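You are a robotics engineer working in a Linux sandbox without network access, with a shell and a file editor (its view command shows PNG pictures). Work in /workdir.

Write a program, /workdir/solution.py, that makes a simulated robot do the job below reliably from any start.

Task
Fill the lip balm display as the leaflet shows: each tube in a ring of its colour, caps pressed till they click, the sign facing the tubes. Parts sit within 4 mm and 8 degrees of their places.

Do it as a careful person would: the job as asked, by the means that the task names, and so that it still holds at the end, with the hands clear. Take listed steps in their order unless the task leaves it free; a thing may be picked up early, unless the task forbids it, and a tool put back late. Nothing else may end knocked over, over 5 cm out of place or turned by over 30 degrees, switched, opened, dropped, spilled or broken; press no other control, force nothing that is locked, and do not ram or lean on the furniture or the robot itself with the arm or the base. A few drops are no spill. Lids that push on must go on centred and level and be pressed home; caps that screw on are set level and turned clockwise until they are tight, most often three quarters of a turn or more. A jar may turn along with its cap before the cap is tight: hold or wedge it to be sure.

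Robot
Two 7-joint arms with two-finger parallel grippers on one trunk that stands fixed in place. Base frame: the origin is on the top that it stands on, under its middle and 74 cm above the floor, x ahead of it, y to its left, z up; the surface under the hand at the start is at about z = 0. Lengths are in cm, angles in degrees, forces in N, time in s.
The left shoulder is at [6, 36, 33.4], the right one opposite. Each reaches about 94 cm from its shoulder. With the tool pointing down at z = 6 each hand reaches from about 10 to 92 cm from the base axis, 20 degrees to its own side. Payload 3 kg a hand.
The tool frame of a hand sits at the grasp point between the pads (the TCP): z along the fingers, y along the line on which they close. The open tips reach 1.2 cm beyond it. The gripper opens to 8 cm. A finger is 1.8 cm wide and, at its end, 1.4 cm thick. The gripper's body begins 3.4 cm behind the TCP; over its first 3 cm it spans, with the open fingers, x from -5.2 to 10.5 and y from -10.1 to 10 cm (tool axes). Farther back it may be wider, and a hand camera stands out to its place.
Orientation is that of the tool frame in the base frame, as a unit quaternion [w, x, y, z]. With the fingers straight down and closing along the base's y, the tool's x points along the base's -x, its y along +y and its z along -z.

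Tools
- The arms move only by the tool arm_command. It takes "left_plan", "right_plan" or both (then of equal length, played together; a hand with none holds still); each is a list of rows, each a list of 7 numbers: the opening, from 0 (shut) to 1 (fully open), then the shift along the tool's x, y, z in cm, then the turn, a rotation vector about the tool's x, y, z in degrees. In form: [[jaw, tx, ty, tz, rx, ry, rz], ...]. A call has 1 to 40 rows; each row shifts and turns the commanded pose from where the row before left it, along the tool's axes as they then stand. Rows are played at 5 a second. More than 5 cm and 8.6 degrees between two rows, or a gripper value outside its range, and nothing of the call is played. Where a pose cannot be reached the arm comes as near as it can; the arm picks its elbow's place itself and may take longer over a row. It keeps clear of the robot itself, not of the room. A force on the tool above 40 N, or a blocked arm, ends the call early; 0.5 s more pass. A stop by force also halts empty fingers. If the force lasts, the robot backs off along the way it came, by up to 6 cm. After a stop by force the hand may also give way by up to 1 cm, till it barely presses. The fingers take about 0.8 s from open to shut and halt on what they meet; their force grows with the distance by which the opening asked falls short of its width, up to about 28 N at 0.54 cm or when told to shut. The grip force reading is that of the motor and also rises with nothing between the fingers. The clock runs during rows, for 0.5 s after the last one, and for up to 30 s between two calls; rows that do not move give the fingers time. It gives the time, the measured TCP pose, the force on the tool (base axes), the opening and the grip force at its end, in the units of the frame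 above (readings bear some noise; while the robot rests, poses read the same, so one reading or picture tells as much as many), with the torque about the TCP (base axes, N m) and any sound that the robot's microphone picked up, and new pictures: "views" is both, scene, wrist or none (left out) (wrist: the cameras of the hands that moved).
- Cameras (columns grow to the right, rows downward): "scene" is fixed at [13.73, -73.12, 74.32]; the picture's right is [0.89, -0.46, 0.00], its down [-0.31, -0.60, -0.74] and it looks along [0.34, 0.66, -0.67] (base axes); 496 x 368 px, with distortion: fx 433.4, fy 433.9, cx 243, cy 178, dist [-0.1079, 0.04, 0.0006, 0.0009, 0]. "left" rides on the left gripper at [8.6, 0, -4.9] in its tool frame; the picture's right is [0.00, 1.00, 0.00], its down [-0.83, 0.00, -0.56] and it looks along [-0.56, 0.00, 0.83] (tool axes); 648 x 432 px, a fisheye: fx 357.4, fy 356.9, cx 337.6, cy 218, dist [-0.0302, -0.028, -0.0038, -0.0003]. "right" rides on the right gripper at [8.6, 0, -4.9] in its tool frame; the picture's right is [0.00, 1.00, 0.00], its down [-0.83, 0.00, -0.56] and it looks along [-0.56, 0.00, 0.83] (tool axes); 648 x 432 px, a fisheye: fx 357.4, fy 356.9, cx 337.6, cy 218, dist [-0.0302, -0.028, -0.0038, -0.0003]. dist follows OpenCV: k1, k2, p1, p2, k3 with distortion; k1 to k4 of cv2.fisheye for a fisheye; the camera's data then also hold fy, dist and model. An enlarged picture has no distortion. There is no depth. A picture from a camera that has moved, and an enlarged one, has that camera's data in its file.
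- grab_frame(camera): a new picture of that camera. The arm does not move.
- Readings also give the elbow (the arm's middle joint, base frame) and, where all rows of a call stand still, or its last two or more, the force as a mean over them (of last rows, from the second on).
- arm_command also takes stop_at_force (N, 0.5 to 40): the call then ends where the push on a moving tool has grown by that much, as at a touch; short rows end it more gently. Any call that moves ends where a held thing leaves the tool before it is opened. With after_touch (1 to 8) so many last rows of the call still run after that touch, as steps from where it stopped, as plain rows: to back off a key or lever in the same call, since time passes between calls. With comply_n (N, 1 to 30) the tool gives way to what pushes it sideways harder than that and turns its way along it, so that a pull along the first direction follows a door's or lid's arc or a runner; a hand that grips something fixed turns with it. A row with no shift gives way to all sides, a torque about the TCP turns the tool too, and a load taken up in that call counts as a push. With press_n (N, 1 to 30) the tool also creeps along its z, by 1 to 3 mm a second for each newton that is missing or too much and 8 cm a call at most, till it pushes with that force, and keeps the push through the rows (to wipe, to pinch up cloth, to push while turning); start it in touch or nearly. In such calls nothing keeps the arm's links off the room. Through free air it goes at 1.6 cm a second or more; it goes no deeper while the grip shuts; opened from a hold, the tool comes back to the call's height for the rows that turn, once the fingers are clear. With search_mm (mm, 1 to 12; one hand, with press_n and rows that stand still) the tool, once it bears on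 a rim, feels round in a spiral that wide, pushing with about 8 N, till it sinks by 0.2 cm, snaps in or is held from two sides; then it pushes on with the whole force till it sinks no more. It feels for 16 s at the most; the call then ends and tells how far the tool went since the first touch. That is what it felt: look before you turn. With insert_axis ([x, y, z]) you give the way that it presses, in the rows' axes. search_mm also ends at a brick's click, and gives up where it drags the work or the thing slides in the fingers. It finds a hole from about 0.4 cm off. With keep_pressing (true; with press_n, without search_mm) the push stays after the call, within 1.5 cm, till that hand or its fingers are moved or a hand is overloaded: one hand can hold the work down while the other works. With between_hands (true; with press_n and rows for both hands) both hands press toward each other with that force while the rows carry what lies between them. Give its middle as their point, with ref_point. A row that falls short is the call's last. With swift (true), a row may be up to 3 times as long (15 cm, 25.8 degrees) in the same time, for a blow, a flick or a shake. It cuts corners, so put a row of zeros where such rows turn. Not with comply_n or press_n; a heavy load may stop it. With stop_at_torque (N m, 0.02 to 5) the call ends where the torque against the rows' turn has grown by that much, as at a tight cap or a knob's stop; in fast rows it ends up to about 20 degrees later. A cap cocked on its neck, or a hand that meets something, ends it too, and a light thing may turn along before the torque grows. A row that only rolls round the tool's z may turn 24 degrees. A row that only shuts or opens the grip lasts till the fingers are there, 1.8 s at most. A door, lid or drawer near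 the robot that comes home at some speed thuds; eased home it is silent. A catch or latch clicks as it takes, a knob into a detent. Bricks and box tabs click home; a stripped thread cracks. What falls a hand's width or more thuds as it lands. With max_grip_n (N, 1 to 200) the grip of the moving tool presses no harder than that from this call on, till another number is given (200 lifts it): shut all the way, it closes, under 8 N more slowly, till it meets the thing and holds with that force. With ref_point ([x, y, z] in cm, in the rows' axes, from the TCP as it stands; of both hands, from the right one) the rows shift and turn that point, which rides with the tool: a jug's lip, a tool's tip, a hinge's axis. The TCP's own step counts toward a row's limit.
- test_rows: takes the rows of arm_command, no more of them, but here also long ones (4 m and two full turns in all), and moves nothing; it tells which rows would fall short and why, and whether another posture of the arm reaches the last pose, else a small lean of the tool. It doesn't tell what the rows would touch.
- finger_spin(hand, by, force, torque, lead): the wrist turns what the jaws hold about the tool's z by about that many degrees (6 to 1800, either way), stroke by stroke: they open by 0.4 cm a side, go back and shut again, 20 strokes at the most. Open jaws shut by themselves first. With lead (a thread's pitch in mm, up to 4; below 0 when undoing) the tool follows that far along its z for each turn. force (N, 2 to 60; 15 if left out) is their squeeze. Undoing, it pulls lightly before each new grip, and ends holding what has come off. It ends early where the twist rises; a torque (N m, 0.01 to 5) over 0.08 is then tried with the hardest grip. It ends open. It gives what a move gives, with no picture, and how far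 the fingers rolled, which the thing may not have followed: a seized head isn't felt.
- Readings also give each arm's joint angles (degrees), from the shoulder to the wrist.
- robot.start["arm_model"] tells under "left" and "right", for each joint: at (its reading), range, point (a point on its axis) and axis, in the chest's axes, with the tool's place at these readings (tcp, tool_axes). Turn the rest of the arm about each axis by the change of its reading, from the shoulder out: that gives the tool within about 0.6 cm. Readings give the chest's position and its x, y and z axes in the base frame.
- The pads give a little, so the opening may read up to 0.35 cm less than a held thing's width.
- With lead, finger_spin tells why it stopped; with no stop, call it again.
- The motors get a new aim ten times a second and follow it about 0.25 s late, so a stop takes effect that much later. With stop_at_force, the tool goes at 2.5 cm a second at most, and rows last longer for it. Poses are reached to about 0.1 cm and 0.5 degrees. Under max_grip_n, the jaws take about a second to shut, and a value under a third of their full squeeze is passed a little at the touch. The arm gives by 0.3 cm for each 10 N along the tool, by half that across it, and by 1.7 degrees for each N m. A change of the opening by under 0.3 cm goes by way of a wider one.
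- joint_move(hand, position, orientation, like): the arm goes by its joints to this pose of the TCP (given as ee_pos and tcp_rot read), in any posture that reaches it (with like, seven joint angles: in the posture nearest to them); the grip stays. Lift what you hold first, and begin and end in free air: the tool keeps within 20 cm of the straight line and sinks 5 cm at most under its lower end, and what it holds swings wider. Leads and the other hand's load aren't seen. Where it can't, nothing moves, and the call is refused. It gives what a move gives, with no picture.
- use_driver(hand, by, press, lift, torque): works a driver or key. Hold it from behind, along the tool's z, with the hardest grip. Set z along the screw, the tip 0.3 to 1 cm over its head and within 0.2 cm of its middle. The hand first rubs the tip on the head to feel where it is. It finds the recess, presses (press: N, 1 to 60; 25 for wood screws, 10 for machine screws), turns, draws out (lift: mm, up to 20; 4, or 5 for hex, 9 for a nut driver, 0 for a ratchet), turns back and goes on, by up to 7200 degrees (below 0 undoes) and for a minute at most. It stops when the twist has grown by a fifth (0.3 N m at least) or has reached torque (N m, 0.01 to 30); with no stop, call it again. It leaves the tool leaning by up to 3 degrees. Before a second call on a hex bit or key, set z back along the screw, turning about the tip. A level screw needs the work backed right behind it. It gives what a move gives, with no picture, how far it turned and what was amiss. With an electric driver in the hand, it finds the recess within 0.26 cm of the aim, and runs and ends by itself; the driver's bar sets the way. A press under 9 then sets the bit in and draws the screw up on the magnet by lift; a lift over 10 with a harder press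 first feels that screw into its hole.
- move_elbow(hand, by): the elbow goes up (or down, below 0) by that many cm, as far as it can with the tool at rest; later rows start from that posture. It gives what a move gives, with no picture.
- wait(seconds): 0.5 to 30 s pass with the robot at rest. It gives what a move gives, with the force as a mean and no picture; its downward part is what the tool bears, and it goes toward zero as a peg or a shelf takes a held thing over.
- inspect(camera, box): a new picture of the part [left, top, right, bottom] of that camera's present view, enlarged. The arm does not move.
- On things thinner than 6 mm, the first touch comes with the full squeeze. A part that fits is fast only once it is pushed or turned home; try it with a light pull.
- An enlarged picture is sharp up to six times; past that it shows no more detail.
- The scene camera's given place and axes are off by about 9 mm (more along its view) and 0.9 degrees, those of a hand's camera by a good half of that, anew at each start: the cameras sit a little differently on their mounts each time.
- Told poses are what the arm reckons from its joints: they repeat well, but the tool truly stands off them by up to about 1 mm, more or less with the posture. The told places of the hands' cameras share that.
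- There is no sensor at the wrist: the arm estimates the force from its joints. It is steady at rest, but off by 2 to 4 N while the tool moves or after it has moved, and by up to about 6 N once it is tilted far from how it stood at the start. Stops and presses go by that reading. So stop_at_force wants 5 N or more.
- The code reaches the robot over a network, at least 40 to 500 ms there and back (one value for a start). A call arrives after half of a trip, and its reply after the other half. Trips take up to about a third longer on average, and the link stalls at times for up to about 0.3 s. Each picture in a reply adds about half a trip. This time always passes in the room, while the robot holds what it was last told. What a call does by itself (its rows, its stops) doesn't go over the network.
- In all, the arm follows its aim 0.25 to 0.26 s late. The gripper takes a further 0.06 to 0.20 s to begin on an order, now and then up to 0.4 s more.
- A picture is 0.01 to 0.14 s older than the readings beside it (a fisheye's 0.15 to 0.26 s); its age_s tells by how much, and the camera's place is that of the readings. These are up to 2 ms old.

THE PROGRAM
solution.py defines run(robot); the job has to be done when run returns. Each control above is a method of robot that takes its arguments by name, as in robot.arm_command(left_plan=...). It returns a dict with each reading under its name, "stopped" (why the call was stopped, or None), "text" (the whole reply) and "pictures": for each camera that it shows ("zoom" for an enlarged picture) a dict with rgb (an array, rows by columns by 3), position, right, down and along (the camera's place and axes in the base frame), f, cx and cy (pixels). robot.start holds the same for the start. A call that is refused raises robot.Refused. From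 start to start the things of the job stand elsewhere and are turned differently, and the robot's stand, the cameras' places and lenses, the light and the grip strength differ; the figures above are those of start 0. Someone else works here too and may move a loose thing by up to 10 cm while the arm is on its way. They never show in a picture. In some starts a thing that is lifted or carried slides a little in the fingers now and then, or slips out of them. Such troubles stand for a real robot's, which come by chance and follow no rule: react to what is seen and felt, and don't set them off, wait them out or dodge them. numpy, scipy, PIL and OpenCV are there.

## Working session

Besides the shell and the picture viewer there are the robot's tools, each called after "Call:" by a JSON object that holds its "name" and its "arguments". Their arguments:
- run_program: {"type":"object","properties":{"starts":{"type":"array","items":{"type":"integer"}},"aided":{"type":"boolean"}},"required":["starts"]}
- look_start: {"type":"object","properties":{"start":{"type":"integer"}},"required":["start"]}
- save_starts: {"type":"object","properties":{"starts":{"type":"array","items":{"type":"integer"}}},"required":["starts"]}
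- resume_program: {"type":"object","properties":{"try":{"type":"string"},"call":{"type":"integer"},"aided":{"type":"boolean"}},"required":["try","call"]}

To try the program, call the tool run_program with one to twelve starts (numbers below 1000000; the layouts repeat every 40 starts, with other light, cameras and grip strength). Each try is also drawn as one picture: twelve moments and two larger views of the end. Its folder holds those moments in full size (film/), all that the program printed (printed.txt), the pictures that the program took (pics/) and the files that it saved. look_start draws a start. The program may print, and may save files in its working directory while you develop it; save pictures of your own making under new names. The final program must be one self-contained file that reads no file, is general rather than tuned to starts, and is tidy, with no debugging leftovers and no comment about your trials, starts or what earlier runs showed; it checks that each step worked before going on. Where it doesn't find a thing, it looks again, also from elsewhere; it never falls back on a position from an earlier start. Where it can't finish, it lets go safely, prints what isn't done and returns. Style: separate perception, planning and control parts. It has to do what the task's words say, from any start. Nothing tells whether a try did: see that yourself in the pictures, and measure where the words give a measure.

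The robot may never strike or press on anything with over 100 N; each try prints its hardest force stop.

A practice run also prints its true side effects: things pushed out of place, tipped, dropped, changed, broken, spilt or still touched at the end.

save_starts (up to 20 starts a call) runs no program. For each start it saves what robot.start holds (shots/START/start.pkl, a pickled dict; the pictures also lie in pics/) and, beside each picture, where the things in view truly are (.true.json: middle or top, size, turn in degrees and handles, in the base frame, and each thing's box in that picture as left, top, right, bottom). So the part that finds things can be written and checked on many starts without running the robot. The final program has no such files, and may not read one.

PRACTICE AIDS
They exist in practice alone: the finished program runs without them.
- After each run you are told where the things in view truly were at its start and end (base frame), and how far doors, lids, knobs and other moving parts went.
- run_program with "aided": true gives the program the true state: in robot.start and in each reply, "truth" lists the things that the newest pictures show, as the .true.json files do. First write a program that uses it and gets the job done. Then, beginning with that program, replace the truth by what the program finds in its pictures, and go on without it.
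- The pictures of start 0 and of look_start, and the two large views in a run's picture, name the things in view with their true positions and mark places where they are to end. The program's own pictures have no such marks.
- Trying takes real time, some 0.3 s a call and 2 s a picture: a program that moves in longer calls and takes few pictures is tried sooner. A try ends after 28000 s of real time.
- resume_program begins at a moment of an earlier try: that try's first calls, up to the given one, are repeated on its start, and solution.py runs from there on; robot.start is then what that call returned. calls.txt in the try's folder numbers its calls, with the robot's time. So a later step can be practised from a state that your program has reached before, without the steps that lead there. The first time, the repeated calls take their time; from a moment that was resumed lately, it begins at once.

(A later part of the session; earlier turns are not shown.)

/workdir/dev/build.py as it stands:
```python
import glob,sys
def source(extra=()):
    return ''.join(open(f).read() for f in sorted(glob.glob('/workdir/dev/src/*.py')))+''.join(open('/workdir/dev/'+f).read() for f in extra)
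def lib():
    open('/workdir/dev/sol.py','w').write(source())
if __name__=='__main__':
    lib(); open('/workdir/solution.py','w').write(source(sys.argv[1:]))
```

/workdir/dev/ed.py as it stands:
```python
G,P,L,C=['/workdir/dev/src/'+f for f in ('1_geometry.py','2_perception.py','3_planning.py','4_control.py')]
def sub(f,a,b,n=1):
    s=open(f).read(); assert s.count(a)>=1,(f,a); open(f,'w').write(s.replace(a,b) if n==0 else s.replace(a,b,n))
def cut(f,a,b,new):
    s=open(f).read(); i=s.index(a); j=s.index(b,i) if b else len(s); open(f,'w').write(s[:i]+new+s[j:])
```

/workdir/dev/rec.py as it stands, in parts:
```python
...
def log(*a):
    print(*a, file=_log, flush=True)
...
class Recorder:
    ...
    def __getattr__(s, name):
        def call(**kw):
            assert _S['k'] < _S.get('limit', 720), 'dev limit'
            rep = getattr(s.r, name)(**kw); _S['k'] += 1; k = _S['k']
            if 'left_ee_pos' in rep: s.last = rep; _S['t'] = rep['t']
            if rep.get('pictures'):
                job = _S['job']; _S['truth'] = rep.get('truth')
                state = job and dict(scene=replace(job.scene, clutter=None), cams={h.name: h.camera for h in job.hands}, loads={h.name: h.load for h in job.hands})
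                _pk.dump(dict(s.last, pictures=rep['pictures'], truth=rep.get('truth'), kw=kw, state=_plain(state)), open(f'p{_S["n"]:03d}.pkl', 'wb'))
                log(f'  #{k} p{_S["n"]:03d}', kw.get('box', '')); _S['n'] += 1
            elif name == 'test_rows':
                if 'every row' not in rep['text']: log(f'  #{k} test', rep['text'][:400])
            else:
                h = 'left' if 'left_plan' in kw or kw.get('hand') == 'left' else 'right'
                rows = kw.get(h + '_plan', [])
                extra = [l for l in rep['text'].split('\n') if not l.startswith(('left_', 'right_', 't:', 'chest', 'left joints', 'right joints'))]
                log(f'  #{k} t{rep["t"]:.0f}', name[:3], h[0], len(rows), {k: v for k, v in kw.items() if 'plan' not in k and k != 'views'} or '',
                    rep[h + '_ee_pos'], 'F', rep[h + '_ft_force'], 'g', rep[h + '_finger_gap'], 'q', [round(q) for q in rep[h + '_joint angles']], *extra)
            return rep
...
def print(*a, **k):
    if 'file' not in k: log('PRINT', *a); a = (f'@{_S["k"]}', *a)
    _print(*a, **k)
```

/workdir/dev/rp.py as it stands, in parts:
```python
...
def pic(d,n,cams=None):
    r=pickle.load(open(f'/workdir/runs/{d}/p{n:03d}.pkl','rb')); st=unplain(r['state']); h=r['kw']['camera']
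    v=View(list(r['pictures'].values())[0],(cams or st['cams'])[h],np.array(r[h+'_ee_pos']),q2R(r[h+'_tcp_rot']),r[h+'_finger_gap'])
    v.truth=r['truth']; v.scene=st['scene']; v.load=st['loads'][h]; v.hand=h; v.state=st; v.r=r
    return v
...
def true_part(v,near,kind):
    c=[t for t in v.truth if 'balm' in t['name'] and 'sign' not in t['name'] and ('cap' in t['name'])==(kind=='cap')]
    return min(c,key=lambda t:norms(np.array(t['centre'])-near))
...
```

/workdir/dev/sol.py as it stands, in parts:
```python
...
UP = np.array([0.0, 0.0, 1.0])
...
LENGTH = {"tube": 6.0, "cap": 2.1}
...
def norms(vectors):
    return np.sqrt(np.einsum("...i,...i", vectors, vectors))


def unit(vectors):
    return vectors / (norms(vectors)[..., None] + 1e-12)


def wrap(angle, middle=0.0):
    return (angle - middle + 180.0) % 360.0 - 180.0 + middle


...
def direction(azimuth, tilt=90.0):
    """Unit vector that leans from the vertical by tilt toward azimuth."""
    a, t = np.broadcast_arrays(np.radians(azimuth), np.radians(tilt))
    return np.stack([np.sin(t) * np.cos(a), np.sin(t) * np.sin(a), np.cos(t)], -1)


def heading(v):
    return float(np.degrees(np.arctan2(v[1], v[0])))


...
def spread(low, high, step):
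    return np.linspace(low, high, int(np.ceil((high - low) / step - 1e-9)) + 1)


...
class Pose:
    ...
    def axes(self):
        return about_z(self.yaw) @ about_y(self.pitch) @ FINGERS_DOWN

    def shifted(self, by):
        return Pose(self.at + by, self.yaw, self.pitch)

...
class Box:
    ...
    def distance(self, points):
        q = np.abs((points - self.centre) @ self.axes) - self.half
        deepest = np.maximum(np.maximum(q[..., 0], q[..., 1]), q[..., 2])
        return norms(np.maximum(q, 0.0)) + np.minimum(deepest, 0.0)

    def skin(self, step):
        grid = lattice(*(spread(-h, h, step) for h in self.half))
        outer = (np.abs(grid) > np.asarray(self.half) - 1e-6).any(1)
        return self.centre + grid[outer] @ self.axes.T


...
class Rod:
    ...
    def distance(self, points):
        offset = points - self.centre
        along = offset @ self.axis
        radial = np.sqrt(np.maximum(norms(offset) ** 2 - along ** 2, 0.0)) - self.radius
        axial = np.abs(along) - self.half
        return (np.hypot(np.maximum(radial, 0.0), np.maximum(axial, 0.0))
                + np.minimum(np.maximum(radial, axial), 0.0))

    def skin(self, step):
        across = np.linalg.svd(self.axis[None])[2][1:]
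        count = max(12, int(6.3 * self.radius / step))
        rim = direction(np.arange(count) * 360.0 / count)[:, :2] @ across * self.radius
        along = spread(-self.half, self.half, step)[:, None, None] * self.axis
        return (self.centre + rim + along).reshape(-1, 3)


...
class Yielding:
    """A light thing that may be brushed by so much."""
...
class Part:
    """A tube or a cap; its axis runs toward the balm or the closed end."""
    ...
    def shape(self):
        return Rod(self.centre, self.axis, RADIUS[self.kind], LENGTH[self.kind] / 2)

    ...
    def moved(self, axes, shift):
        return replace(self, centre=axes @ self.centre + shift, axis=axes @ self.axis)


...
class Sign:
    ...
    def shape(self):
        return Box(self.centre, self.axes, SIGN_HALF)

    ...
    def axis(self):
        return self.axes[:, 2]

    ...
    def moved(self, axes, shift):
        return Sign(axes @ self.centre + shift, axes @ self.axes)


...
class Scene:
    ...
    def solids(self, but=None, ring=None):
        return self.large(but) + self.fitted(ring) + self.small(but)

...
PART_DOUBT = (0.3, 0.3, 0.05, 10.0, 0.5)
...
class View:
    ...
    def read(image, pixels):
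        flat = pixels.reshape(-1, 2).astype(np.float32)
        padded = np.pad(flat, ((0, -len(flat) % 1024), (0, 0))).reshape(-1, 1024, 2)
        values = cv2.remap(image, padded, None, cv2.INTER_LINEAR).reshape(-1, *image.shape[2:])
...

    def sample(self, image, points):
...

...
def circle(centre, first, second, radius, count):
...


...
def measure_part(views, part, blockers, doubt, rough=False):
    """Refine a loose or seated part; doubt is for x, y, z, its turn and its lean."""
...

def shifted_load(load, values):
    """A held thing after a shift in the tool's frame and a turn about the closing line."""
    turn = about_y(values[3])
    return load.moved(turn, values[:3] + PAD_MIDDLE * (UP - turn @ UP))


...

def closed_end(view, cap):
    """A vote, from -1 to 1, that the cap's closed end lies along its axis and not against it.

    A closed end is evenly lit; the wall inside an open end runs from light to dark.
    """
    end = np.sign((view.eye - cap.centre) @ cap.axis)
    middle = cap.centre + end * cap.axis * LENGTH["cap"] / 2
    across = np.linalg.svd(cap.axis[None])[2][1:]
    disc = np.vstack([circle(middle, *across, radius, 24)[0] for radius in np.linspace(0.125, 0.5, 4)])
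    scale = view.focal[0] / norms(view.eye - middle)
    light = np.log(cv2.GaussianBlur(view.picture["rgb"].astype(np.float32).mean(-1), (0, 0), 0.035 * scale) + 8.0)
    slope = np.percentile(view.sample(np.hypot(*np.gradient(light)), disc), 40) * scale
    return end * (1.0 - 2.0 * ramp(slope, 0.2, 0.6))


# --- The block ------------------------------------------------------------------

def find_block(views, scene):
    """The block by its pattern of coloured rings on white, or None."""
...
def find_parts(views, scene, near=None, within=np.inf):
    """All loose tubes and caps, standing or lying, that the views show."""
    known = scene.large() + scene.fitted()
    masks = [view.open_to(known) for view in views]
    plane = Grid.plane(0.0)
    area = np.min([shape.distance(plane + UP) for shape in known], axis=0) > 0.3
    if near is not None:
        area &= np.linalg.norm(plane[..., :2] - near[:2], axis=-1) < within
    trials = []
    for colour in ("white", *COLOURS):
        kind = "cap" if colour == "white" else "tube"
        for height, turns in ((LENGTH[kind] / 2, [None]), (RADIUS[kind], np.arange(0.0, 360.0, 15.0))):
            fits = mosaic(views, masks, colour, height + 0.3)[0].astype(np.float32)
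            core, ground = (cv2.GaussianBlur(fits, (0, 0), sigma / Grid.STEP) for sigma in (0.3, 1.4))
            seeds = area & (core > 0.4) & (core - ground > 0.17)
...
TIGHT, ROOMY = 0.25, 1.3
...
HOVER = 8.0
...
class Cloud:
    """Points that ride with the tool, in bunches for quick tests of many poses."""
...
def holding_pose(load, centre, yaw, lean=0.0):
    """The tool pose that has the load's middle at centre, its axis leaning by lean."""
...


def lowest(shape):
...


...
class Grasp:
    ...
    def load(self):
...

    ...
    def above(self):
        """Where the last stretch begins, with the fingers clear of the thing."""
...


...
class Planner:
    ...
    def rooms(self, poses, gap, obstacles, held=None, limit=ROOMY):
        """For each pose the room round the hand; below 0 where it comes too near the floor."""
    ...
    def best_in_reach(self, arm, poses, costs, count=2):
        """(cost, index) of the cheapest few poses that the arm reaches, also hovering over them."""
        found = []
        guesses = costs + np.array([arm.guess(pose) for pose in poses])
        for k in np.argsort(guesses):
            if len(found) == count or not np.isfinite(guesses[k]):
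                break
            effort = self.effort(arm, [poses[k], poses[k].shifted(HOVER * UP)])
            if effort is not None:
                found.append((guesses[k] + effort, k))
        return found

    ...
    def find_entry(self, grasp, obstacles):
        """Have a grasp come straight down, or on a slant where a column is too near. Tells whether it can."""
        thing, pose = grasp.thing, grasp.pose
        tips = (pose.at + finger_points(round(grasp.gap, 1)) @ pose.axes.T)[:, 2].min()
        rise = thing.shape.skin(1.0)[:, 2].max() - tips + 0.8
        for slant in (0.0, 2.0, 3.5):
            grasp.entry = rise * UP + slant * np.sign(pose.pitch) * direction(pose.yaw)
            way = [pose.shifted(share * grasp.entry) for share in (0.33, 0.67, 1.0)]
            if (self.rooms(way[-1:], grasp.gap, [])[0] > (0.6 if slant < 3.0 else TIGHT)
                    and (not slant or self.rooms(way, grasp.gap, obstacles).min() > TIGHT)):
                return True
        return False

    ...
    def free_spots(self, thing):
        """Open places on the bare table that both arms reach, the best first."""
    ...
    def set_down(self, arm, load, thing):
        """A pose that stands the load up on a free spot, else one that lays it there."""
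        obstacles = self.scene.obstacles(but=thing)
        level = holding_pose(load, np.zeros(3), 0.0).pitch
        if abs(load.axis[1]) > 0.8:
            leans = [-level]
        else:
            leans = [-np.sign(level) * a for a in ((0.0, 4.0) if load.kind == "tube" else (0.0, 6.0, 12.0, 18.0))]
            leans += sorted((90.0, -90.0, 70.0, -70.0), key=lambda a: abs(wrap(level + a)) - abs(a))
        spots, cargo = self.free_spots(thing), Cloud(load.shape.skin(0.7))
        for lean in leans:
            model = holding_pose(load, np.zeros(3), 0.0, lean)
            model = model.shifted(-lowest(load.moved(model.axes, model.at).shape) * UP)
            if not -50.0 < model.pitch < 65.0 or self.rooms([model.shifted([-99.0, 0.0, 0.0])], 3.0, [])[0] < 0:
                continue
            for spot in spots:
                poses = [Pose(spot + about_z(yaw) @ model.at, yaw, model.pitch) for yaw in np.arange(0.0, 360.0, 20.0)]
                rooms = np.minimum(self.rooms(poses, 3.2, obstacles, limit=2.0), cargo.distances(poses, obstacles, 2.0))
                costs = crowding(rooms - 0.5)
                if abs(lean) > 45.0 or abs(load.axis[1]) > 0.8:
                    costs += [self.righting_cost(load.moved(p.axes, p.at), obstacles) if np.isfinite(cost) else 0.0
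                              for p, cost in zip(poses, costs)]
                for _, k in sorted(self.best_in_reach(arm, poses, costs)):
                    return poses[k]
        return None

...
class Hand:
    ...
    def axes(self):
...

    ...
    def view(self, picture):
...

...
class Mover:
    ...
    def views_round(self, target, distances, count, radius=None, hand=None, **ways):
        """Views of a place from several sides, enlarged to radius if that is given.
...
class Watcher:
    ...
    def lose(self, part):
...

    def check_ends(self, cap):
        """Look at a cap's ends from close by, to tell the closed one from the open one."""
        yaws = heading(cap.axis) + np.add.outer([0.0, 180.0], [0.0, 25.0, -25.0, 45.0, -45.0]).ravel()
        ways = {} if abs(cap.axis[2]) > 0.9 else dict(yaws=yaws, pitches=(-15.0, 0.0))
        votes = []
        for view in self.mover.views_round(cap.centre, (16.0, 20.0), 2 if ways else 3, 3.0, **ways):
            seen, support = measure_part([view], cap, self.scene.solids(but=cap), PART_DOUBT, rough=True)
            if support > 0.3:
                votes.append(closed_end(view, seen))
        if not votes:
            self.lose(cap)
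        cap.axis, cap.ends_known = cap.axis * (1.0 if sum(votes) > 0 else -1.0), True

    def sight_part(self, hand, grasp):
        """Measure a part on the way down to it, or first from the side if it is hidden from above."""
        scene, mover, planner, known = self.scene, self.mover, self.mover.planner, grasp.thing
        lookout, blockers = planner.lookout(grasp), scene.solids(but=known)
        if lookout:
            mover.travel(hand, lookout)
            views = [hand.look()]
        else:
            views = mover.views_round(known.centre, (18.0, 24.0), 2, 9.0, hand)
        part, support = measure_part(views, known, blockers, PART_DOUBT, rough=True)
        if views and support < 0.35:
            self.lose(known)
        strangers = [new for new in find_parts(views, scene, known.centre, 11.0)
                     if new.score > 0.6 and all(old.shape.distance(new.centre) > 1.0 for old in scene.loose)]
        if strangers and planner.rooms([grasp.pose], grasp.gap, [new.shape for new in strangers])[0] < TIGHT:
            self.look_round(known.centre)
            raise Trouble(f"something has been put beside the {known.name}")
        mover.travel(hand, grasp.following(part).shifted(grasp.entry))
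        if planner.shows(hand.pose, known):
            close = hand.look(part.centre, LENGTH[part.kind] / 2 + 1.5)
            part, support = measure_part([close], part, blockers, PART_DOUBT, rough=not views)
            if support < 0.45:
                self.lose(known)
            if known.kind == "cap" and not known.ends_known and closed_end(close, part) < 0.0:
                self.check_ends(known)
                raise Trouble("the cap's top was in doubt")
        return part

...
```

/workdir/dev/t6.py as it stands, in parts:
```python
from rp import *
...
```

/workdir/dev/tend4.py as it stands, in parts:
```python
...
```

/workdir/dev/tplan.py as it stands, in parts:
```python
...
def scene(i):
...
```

View /workdir/dev/v.png

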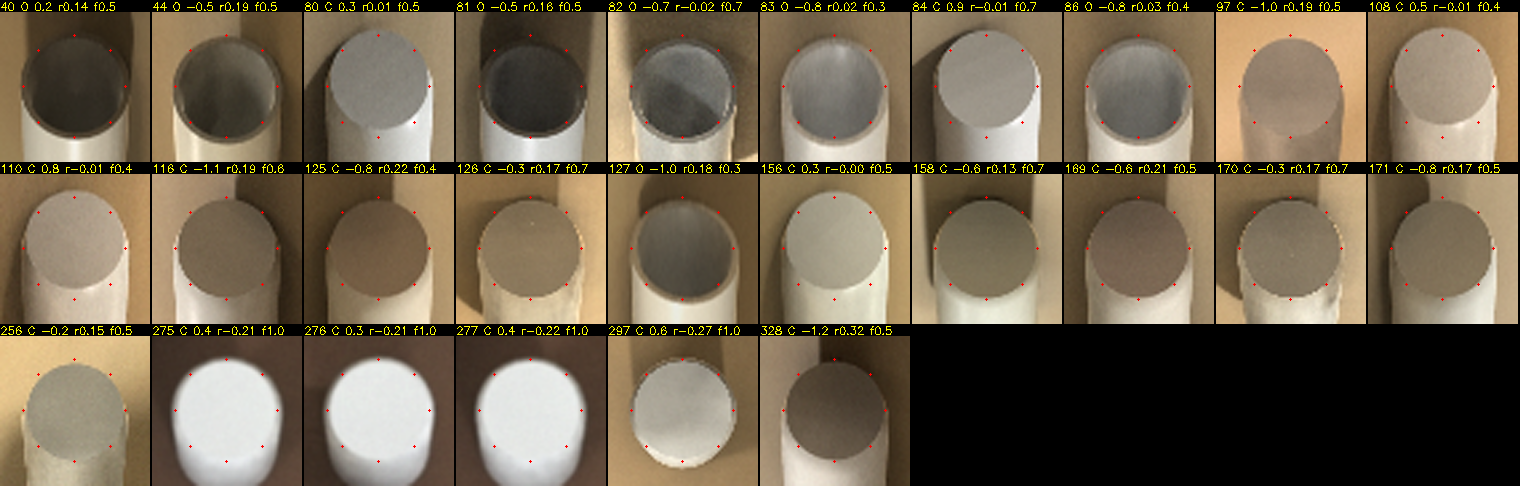

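```bash
cd /workdir/dev; export OMP_NUM_THREADS=1; cat > tend5.py <<'EOF'
import pickle,numpy as np
D=pickle.load(open('pol0.pkl','rb')); R=np.arange(0.3,1.0,0.02); A=np.arange(0,360,7.5)
ix=lambda r:int(round((r-.3)/.02))
def dbl(d,lo,hi,q=50,signed=False,w=2):
    p=d['pol'][:,(A>=lo)&(A<=hi)]; E=np.linalg.norm(p[2:]-p[:-2],axis=-1)[ix(.56):]
    s=np.maximum(np.minimum(E[:-4],E[4:])-E[2:-2],0); s5=np.maximum(np.minimum(E[:-5],E[5:])-np.minimum(E[2:-3],E[3:-2]),0)
    return np.percentile(np.maximum(s.max(0),s5.max(0)),q)
def inner(d): return np.percentile(np.linalg.norm(d['pol'][ix(.4):ix(.62),2:]-d['pol'][ix(.4):ix(.62),:-2],axis=-1),50)
def noise(d):
    p=d['pol'][:ix(.6)]; return np.median(np.linalg.norm(p[2:]-p[:-2],axis=-1))
F={'far':lambda d:dbl(d,105,255),'far120':lambda d:dbl(d,120,240),'all':lambda d:dbl(d,0,360),'all25':lambda d:dbl(d,0,360,25),'far30':lambda d:dbl(d,105,255,30),
 'far-n':lambda d:dbl(d,105,255)-noise(d),'all-n':lambda d:dbl(d,0,360,35)-noise(d)*.5}
for name,f in F.items():
  for lo,hi in ((.12,.3),(.3,.6),(.6,.8),(.8,1.01)):
    o=np.sort([100*f(d) for d in D if d['open'] and lo<=d['f']<hi]); c=np.sort([100*f(d) for d in D if not d['open'] and lo<=d['f']<hi])
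    print(name,lo,'open',np.round(o[:4],1),np.round(np.median(o),1),'closed',np.round(np.median(c),1),np.round(c[-4:],1))
EOF
python tend5.py
```

```text
far 0.12 open [1.2 1.5 2.  3.9] 2.0 closed 1.4 [1.7 2.3 2.7 3.1]
far 0.3 open [2.4 3.1 5.5 5.9] 8.4 closed 2.1 [ 7.3  7.6  8.1 11.5]
far 0.6 open [11.6 13.5 16.7 23.9] 16.7 closed 2.9 [7.1 7.2 7.5 8.9]
far 0.8 open [16.5 27.5 42.3] 27.5 closed 2.2 [ 8.9 12.4 12.6 17. ]
far120 0.12 open [1.  1.1 1.3 1.8] 1.3 closed 1.3 [1.9 2.3 2.6 3.3]
far120 0.3 open [1.7 2.6 4.8 5.9] 7.7 closed 2.1 [7.7 7.8 8.1 9. ]
far120 0.6 open [12.4 13.5 19.1 23.9] 19.1 closed 2.8 [ 7.9  8.9  8.9 12.1]
far120 0.8 open [16.  27.5 42.3] 27.5 closed 2.1 [11.5 12.4 12.4 12.8]
all 0.12 open [1.7 2.6 3.2 5.4] 3.2 closed 1.7 [1.9 2.3 2.4 2.7]
all 0.3 open [6.2 6.4 7.7 8.1] 12.6 closed 2.4 [5.  5.5 5.6 7.4]
all 0.6 open [12.  17.  21.9 25.8] 21.9 closed 3.0 [5.9 6.  6.1 6.5]
all 0.8 open [20.8 29.6 44.3] 29.6 closed 3.1 [ 6.1  7.4  8.5 11.4]
all25 0.12 open [0.5 0.6 1.9 2.6] 1.9 closed 1.0 [1.3 1.5 1.6 2.1]
all25 0.3 open [1.6 3.9 5.3 5.9] 7.6 closed 1.7 [3.1 3.4 4.  4.1]
all25 0.6 open [ 7.8 10.4 15.4 18.8] 15.4 closed 2.0 [3.8 3.9 4.  4.2]
all25 0.8 open [16.8 20.7 37.4] 20.7 closed 1.8 [3.6 4.4 4.4 6.9]
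far30 0.12 open [0.3 0.5 0.8 1.2] 0.8 closed 1.0 [1.4 1.5 2.3 2.4]
far30 0.3 open [1.4 2.2 4.  4.1] 5.4 closed 1.7 [5.3 5.6 5.9 8.8]
far30 0.6 open [ 7.9 10.3 14.8 18.4] 14.8 closed 2.1 [5.5 5.5 5.6 5.7]
far30 0.8 open [12.1 21.4 37.5] 21.4 closed 1.7 [6.2 7.4 8.  9. ]
far-n 0.12 open [-1.3 -0.6 -0.4  0.8] -0.4 closed 0.1 [0.3 0.3 0.5 1.2]
far-n 0.3 open [0.1 0.4 2.8 2.9] 5.2 closed 0.3 [4.6 4.7 5.4 8.2]
far-n 0.6 open [ 8.6  8.9 12.9 18.5] 12.9 closed 1.0 [4.7 4.9 5.4 6. ]
far-n 0.8 open [12.9 23.7 37.2] 23.7 closed 1.0 [ 7.7  8.6 10.9 15.1]
all-n 0.12 open [-0.3  0.3  1.2  1.6] 1.2 closed 0.6 [0.8 0.9 1.  1.3]
all-n 0.3 open [1.7 3.6 5.  5. ] 7.4 closed 1.0 [2.9 2.9 3.  3. ]
all-n 0.6 open [ 8.1 10.5 15.5 19.2] 15.5 closed 1.4 [3.1 3.1 3.2 3.6]
all-n 0.8 open [17.7 20.6 38.8] 20.6 closed 1.6 [3.6 4.7 5.  6.6]
```

```bash
cd /workdir/dev; export OMP_NUM_THREADS=1; cat > tmp1.py <<'EOF'
from ed import *
cut(P,'def closed_end(view, cap):','''

# --- The block''','''def closed_end(view, cap):
    """A vote that the cap's closed end lies along its axis (above 0) or against it (below 0).

    The thin wall of an open end shows as two edges close together, all the way round.
    """
    facing = unit(view.eye - cap.centre) @ cap.axis
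    middle = cap.centre + np.sign(facing) * cap.axis * LENGTH["cap"] / 2
    across = np.linalg.svd(cap.axis[None])[2][1:]
    rays = view.sample(view.tone, np.array([circle(middle, *across, r, 48)[0] for r in spread(0.3, 0.98, 0.02)]))
    inner, outer = np.split(norms(rays[2:] - rays[:-2]), [13])
    doubled = np.minimum(outer[:-5], outer[5:]) - np.minimum(outer[2:-3], outer[3:-2])
    openness = np.percentile(doubled.max(0), 35) - 0.5 * np.median(inner)
    return np.sign(facing) * (0.06 * abs(facing) - openness)
''')
sub(P,'''    area = np.min([shape.distance(plane + UP) for shape in known], axis=0) > 0.3
    if near''','''    taken = known + [Yielding(shape, -1.5) for shape in scene.robot]
    area = np.min([shape.distance(plane + UP) for shape in taken], axis=0) > 0.3
    if near''')
cut(C,'''        yaws = heading(cap.axis) + np.add''','''    def sight_part''','''        yaws = heading(cap.axis) + np.add.outer([0.0, 180.0], [0.0, 20.0, -20.0, 40.0, -40.0]).ravel()
        ways = {} if abs(cap.axis[2]) > 0.9 else dict(yaws=yaws, pitches=(-25.0, -12.0))
        views = (self.mover.views_round(cap.centre, (17.0, 21.0), 3, 3.0, **ways)
                 or self.mover.views_round(cap.centre, (24.0, 29.0), 3, 3.0))
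        fits = [measure_part([view], cap, self.scene.solids(but=cap), PART_DOUBT, rough=True) for view in views]
        votes = [closed_end(view, seen) for view, (seen, support) in zip(views, fits) if support > 0.3]
        if views and not votes:
            self.lose(cap)
        cap.axis, cap.ends_known = cap.axis * (-1.0 if sum(votes) < 0.0 else 1.0), True

''')
sub(L,'''            effort = self.effort(arm, [poses[k], poses[k].shifted(HOVER * UP)])
            if effort is not None:
                found.append((guesses[k] + effort, k))
''','''            for price, way_out in ((0.0, UP), (1.0, -poses[k].axes[:, 2])):
                effort = self.effort(arm, [poses[k], poses[k].shifted(HOVER * way_out)])
                if effort is not None:
                    found.append((guesses[k] + effort + price, k))
                    break
''')
sub(L,'''                    and (not slant or self.rooms(way, grasp.gap, obstacles).min() > TIGHT)):''','''                    and (not slant or self.rooms(way, grasp.gap, obstacles).min() > TIGHT)
                    and self.effort(grasp.arm, [grasp.above.shifted(5.0 * UP)]) is not None):''')
cut(L,'''            leans += sorted((90.0, -90.0, 70.0''','''            for spot in spots:''','''            leans += sorted((90.0, -90.0, 70.0, -70.0, 110.0, -110.0), key=lambda a: abs(wrap(level + a)))
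        spots, cargo = self.free_spots(thing), Cloud(load.shape.skin(0.7))
        for lean in leans:
            lying = abs(lean) > 45.0 or abs(load.axis[1]) > 0.8
            model = holding_pose(load, np.zeros(3), 0.0, lean)
            models = [model.shifted((fall - lowest(load.moved(model.axes, model.at).shape)) * UP)
                      for fall in ((0.0, 0.3, 0.6, 0.9) if lying else (0.0,))]
            model = next((m for m in models if self.rooms([m.shifted([-99.0, 0.0, 0.0])], 3.0, [])[0] >= 0), None)
            if model is None or not -50.0 < model.pitch < 65.0:
                continue
''')
sub(L,'''                if abs(lean) > 45.0 or abs(load.axis[1]) > 0.8:
                    costs +=''','''                if lying:
                    costs +=''')
EOF
python tmp1.py; python tend4.py | cut -c1-170 | head -6;  python t6.py 018_start177:150 018_start170:150 018_start173:150; python - <<'EOF'
from rp import *
O=pickle.load(open('ends0.pkl','rb')); D=pickle.load(open('pol0.pkl','rb')); r=[]
for d in D:
    o=O[d['k']]; v=pic(o['d'],o['n']); c,ax=o['part']; p=Part('cap','white',c,ax*np.sign((v.eye-c)@ax)); r.append((d['open'],round(100*closed_end(v,p),1),round(d['f'],2)))
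print(sorted([x[1:] for x in r if x[0]])[::-1][:10]); print(sorted([x[1:] for x in r if not x[0]])[:8])
EOF
```

```text
Part(kind='cap', colour='white', centre=array([46.42, 10.21,  1.05]), axis=array([-0., -0., -1.]), score=0.3350614634197704, ends_known=False)
0.3 40.0 1.8 4 [(np.float64(0.4), -140, Pose(at=array([46.64, 10.  ,  1.87]), yaw=np.float64(180.0), pitch=np.float64(-30.0)))]
0.3 50.0 1.8 3 [(np.float64(1.5), -130, Pose(at=array([46.59, 10.  ,  1.59]), yaw=np.float64(180.0), pitch=np.float64(-20.0)))]
0.4 40.0 1.9 4 [(np.float64(0.4), -140, Pose(at=array([46.76, 10.  ,  1.61]), yaw=np.float64(180.0), pitch=np.float64(-30.0)))]
0.4 50.0 1.9 3 [(np.float64(1.5), -130, Pose(at=array([46.71, 10.  ,  1.63]), yaw=np.float64(180.0), pitch=np.float64(-20.0)))]
0.7 40.0 2.2 4 [(np.float64(0.7), -140, Pose(at=array([47.04, 10.  ,  1.71]), yaw=np.float64(180.0), pitch=np.float64(-30.0)))]
[(array([ 29.21, -37.66,   0.  ]), array([10.11, 11.1 ,  0.5 ]), 74), (array([31.5, 23.5,  0. ]), array([11. , 10. ,  0.5]), 0)] [38.46 23.54  6.67]
018_start177 white cap [16.89 32.57  1.05] [0. 0. 1.] 4s 2
    right r12.3 off-2 p-35.0 z2.5 gap3.2 c14.8 [0.14 0.   1.73] [ 1.88 -0.68  1.85] False False True True
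    right r12.3 off7 p-35.0 z2.5 gap3.2 c15.0 [0.14 0.   1.73] [ 1.97 -0.35  1.85] False False True True
[(array([ 30.71, -19.35,   0.  ]), array([10.16, 11.18,  0.5 ]), 87), (array([31.5 , 38.38,  0.  ]), array([10.12, 11.  ,  0.5 ]), 90)] [38.48 38.56  6.45]
018_start170 white cap [17.82 36.18  1.05] [0. 0. 1.] 6s 4
    left r12.4 off-29 p58.0 z2.8 gap3.2 c12.6 [-1.13  0.    1.42] [ 3.03 -1.75  1.54] False False True True
    right r12.4 off-29 p58.0 z2.8 gap3.2 c13.1 [-1.13  0.    1.42] [ 3.03 -1.75  1.54] False False True True
    right r12.7 off-10 p-35.0 z2.5 gap3.2 c14.6 [0.14 0.   1.73] [ 1.97 -0.35  1.85] False False True True
    right r12.7 off-1 p-35.0 z2.5 gap3.2 c14.7 [0.14 0.   1.73] [ 2.   -0.    1.85] False False True True
[(array([ 31.62, -24.37,   0.  ]), array([10.12, 11.12,  0.5 ]), 90), (array([31.6 , 34.73,  0.  ]), array([11.04, 10.09,  0.5 ]), 4)] [38.53 35.35  6.59]
018_start173 white cap [15.85 31.25  1.05] [0. 0. 1.] 4s 2
    left r11.5 off5 p58.0 z2.8 gap3.2 c12.6 [-1.13 -0.    1.42] [ 1.88 -0.68  1.54] False False True True
    right r11.5 off5 p58.0 z2.8 gap3.2 c12.9 [-1.13 -0.    1.42] [ 1.88 -0.68  1.54] False False True True
[(np.float64(1.7), np.float64(0.22)), (np.float64(1.6), np.float64(0.22)), (np.float64(0.8), np.float64(0.21)), (np.float64(0.2), np.float64(0.19)), (np.float64(-0.1), np.float64(0.32)), (np.float64(-0.5), np.float64(0.33)), (np.float64(-0.6), np.float64(0.23)), (np.float64(-1.1), np.float64(0.48)), (np.float64(-1.6), np.float64(0.45)), (np.float64(-2.6), np.float64(0.35))]
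[(np.float64(0.1), np.float64(0.6)), (np.float64(0.4), np.float64(0.15)), (np.float64(0.4), np.float64(0.5)), (np.float64(0.5), np.float64(0.45)), (np.float64(0.7), np.float64(0.2)), (np.float64(0.9), np.float64(0.14)), (np.float64(0.9), np.float64(0.14)), (np.float64(0.9), np.float64(0.49))]
```

```bash
cd /workdir/dev; python - <<'EOF'
from ed import *
sub(L,'''            leans += sorted((90.0, -90.0, 70.0, -70.0, 110.0, -110.0), key=lambda a: abs(wrap(level + a)))''','''            leans += sorted((90.0, -90.0, 70.0, -70.0, 110.0, -110.0),
                            key=lambda a: abs(wrap(level + a)) + 1.1 * abs(abs(a) - 90.0))''')
EOF
F='measure_part\|height_in\|measure_sign\|  #[0-9]* p[0-9]* $'
echo 187; ./lg 018_start187 0 340 260 | grep "find_parts\|PRINT\|^pick" | cut -c1-260 | awk 'NR<=1 || /PRINT/ || /pick/ && /orange/ || length>150' | head -14; echo 198;  ./lg 018_start198 425 441 170 all | cut -c1-170 | tail -22;  ./lg 018_start198 476 484 170 all | cut -c1-170 | tail -9; echo 173; ./lg 018_start173 336 344 170 all | cut -c1-170 | tail -9
```

```text
187
    find_parts w(48.8,18.8)0.78 o(47.0,1.2)0.72 w(41.1,45.0)0.77 w(36.6,32.9)0.73 o(23.0,-6.3)0.68 p(47.0,-6.5)0.63 w(51.1,29.6)0.62 p(45.4,10.7)0.64 w(22.0,27.0)0.55 w(21.5,-0.9)0.55 g(25.1,-30.5)0.41 g(49.1,-29.1)0.45 w(14.1,25.3)0.31 oL(42.6,-37.5)0.28 gL(3
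pick @56 right orange tube [47.    1.21  3.  ] pose [47.    1.21  4.2 ] 60 0.0 gap 3.2 cost 0.0
pick @129 left orange tube [23.04 -6.29  3.  ] pose [23.04 -6.29  4.2 ] 250 0.0 gap 3.2 cost 0.1
PRINT the white cap is no longer as it was seen
PRINT no orange tube is in sight and in reach
    find_parts o(42.5,-37.3)0.73 w(41.2,45.1)0.74 w(21.9,26.9)0.54 g(25.1,-30.5)0.44 w(14.1,25.3)0.34 gL(35.4,-44.8)0.31 w(39.5,52.1)0.22 wL(52.7,-56.0)0.23 wL(54.4,-56.0)0.22 wL(50.4,-56.0)0.21 gL(28.3,-43.6)0.21 gL(42.3,-48.0)0.20
198
  #426 t671 arm r 8  [34.32, -7.71, 31.08] F [-1.3, 0.7, -0.6] g 2.28 q [49, -24, -4, 147, -2, 57, -39]
  #427 t676 arm r 20  [31.57, -66.59, 32.15] F [-0.2, -0.3, 1.2] g 2.28 q [-14, -31, -34, 146, -19, 62, 15]
  #428 t677 arm l 3  [31.72, 66.69, 31.01] F [0.9, 0.2, -0.6] g 2.23 q [-156, 60, 117, 142, -51, 82, 41]
  #429 t682 joi l 0 {'hand': 'left', 'position': [31.72, 66.69, 31.01], 'orientation': [-0.0015878766435506971, -0.42305126773914603, 0.9061040524636179, -0.0007413643336
pick @430 left white cap [20.5  34.25  1.05] pose [20.72 34.33  2.19] 20 50.0 gap 3.2 cost 7.2
  #431 t686 arm l 15  [20.8, 34.25, 10.79] F [0.0, -0.1, -1.6] g 3.23 q [-23, -4, 18, 168, 14, 66, 3]
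  #432 t688 arm l 4  [20.7, 34.32, 9.16] F [-1.7, -0.4, -1.0] g 3.23 q [-23, 0, 18, 168, 13, 62, 3]
  #433 p106 
    measure_part white cap [20.43 34.27  1.05] d [-0.07  0.02  0.  ] sup 0.47 err [-0.27 -0.23 -0.05] yaw 19.0 tilt 0
    find_parts w(20.7,34.5)0.96
  #434 t690 arm l 6  [20.66, 34.35, 4.34] F [-1.0, -0.6, -1.1] g 3.23 q [-23, 13, 16, 166, 9, 51, 5]
  #435 p107 [270, 287, 408, 425]
    measure_part white cap [20.4  34.3   1.05] d [-0.04  0.02 -0.  ] sup 0.50 err [-0.3  -0.2  -0.05] yaw 19.0 tilt 0
    closed_end 1.0
  #436 t692 arm l 3  [20.65, 34.37, 4.04] F [0.4, 0.7, -0.7] g 3.23 q [-23, 13, 16, 166, 10, 50, 5]
  #437 t693 arm l 6 {'stop_at_force': 8.0} [20.58, 34.37, 2.19] F [-0.2, -1.1, -0.7] g 3.23 q [-25, 19, 16, 165, 7, 47, 7]
  #438 t699 arm l 2  [20.59, 34.37, 2.24] F [-1.7, -0.5, 1.6] g 1.97 q [-25, 19, 16, 165, 7, 47, 6]
  #439 t700 arm l 2  [20.59, 34.37, 2.23] F [-0.4, 0.3, -1.2] g 3.28 q [-25, 19, 16, 165, 7, 47, 6]
PRINT the fingers missed the white cap
  #440 t702 arm l 6  [20.54, 34.38, 6.24] F [-0.6, 0.0, -1.2] g 3.28 q [-25, 8, 18, 167, 10, 55, 4]
attempt @440 cap 6
  #441 t707 arm l 3  [20.53, 34.36, 9.24] F [-1.3, 0.2, -0.5] g 3.28 q [-25, 0, 19, 168, 13, 62, 3]
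  #480 t776 arm r 5  [22.18, 24.75, 13.45] F [-0.2, -0.4, -0.2] g 3.28 q [63, 25, 12, 123, 14, 15, -39]
  #481 p114 [204, 83, 472, 351]
    measure_part white cap [20.73 34.78  1.02] d [ 0.23  0.53 -0.03] sup 0.88 err [ 0.03  0.08 -0.08] yaw 22.0 tilt 0
    find_parts w(20.6,35.0)0.32 wL(25.9,42.9)0.32 wL(29.6,29.0)0.30
  #482 t779 arm r 7  [22.23, 24.64, 28.25] F [1.0, -0.2, 0.6] g 3.28 q [62, 10, 13, 120, 12, 33, -35] right hand out of reach, approached as far as the arm can: row 4 (ro
PRINT the right arm fell short
  #483 t780 arm r 2  [22.25, 24.73, 28.28] F [0.4, 0.0, 0.4] g 3.28 q [62, 10, 13, 120, 12, 33, -35]
  #484 t781 joi r 0 {'hand': 'right', 'position': [41.35533905932738, -0.6446609406726296, 31.0], 'orientation': [0.0, -0.5941366860678745, 0.8043640955862488, 0.0], 'lik
attempt @484 cap 6
173
    find_parts w(34.2,42.6)0.98 w(34.9,34.7)0.94 w(30.7,52.8)0.33 w(28.8,50.7)0.23
  #339 t590 arm l 3  [34.58, 42.28, 18.35] F [1.0, 0.6, 0.0] g 3.19 q [1, -22, -7, 164, -21, 54, -30]
  #340 t593 arm l 9  [34.25, 42.7, 18.33] F [2.3, 1.8, -3.3] g 3.19 q [20, -44, -58, 174, -26, 40, -76]
  #341 t595 arm l 11  [34.29, 42.74, 10.85] F [1.9, 1.5, -4.5] g 3.19 q [42, -31, -85, 173, -37, 21, -75] left hand out of reach, approached as far as the arm can: row 6 
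PRINT the left arm fell short
  #342 t597 arm l 6  [34.18, 42.76, 14.82] F [0.5, 2.6, -2.3] g 3.19 q [29, -41, -72, 174, -37, 33, -72]
  #343 t599 arm l 7  [34.2, 42.81, 26.0] F [1.8, 1.3, -3.7] g 3.19 q [21, -61, -52, 168, -28, 60, -67]
  #344 t602 joi l 0 {'hand': 'left', 'position': [41.41559657230012, 54.61299898886608, 31.0], 'orientation': [0.0, 0.5730180341818597, 0.8195427581904174, 0.0], 'like': 
attempt @344 cap 4
```

```bash
cd /workdir/dev; export OMP_NUM_THREADS=1; cat > tmp1.py <<'EOF'
from ed import *
sub(P,'''def shifted_load(load, values):''','''def locate_part(views, part, blockers):
    """Measure a loose part that may be a few millimetres from where it is thought to be."""
    best = (part, 0.0)
    for shift in (np.zeros(3), *(0.35 * direction(np.arange(0.0, 360.0, 60.0)))):
        if best[1] < 0.75:
            fit = measure_part(views, part.moved(np.eye(3), shift), blockers, PART_DOUBT, rough=True)
            best = max(best, fit, key=lambda result: result[1])
    return best


def shifted_load(load, values):''')
sub(C,'''measure_part([view], cap, self.scene.solids(but=cap), PART_DOUBT, rough=True) for view''','''locate_part([view], cap, self.scene.solids(but=cap)) for view''')
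sub(C,'''measure_part(views, known, blockers, PART_DOUBT, rough=True)''','''locate_part(views, known, blockers)''')
sub(C,'''measure_part([close], part, blockers, PART_DOUBT, rough=not views)''','''locate_part([close], part, blockers)''')
EOF
python tmp1.py; sed -i "s/_S.get('limit', 720)/_S.get('limit', 900)/" rec.py; python - <<'EOF'
from rp import *
# compare single and multi start on all pick views
rows=[]
for dd in sorted(glob.glob('/workdir/runs/018_*')):
    d=dd.split('/')[-1]; L=open(dd+'/log.txt').read().split('\n'); cur=None
    for l in L:
        m=re.match(r'pick @\d+ \w+ (\w+) (tube|cap) \[([^\]]*)\]',l)
        if m: cur=np.array(m.group(3).split(),float); continue
        if re.match(r'\w',l): cur=None
        m=re.match(r'  #\d+ p(\d+)',l)
        if m and cur is not None:
            v=pic(d,int(m.group(1)))
            if v.load is not None or not v.scene.loose: cur=None; continue
            k=min(v.scene.loose,key=lambda p:norms(p.centre-cur))
            if norms(k.centre-cur)>.1: continue
            try: t=np.array(true_part(v,cur,k.kind)['centre'])
            except ValueError: continue
            b=v.scene.solids(but=k); a=measure_part([v],k,b,PART_DOUBT,rough=True); c=locate_part([v],k,b)
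            e=[norms((x[0].centre-t)[:2]) for x in (a,c)]; rows.append(e)
            if max(e)>.28 or abs(e[0]-e[1])>.08: print(d[-3:],m.group(1),k.name,'fish' if v.fisheye else 'zoom',f'known {norms((k.centre-t)[:2]):.2f} old {e[0]:.2f} {a[1]:.2f} new {e[1]:.2f} {c[1]:.2f}')
print(len(rows),np.percentile(rows,[50,90],axis=0))
EOF
```

```text
180 074 orange tube fish known 0.08 old 0.03 0.59 new 0.11 0.62
187 057 white cap zoom known 5.20 old 5.33 0.11 new 5.52 0.12
198 106 white cap fish known 0.32 old 0.35 0.47 new 0.14 0.71
327 [[0.08 0.08]
 [0.15 0.15]]
```

```bash
cd /workdir/dev; export OMP_NUM_THREADS=1; python build.py rec.py x1.py; cat x1.py; python -c "import ast;ast.parse(open('/workdir/solution.py').read())"
```

```text
def run(robot):
    job = _S['job'] = Job(Recorder(robot))
    try: print('undone', job.do())
    except Exception: log(_tb.format_exc()); print(_tb.format_exc()[-600:])
    print('t', _S['t'], 'pics', _S['n'], 'calls', _S['k'])
```

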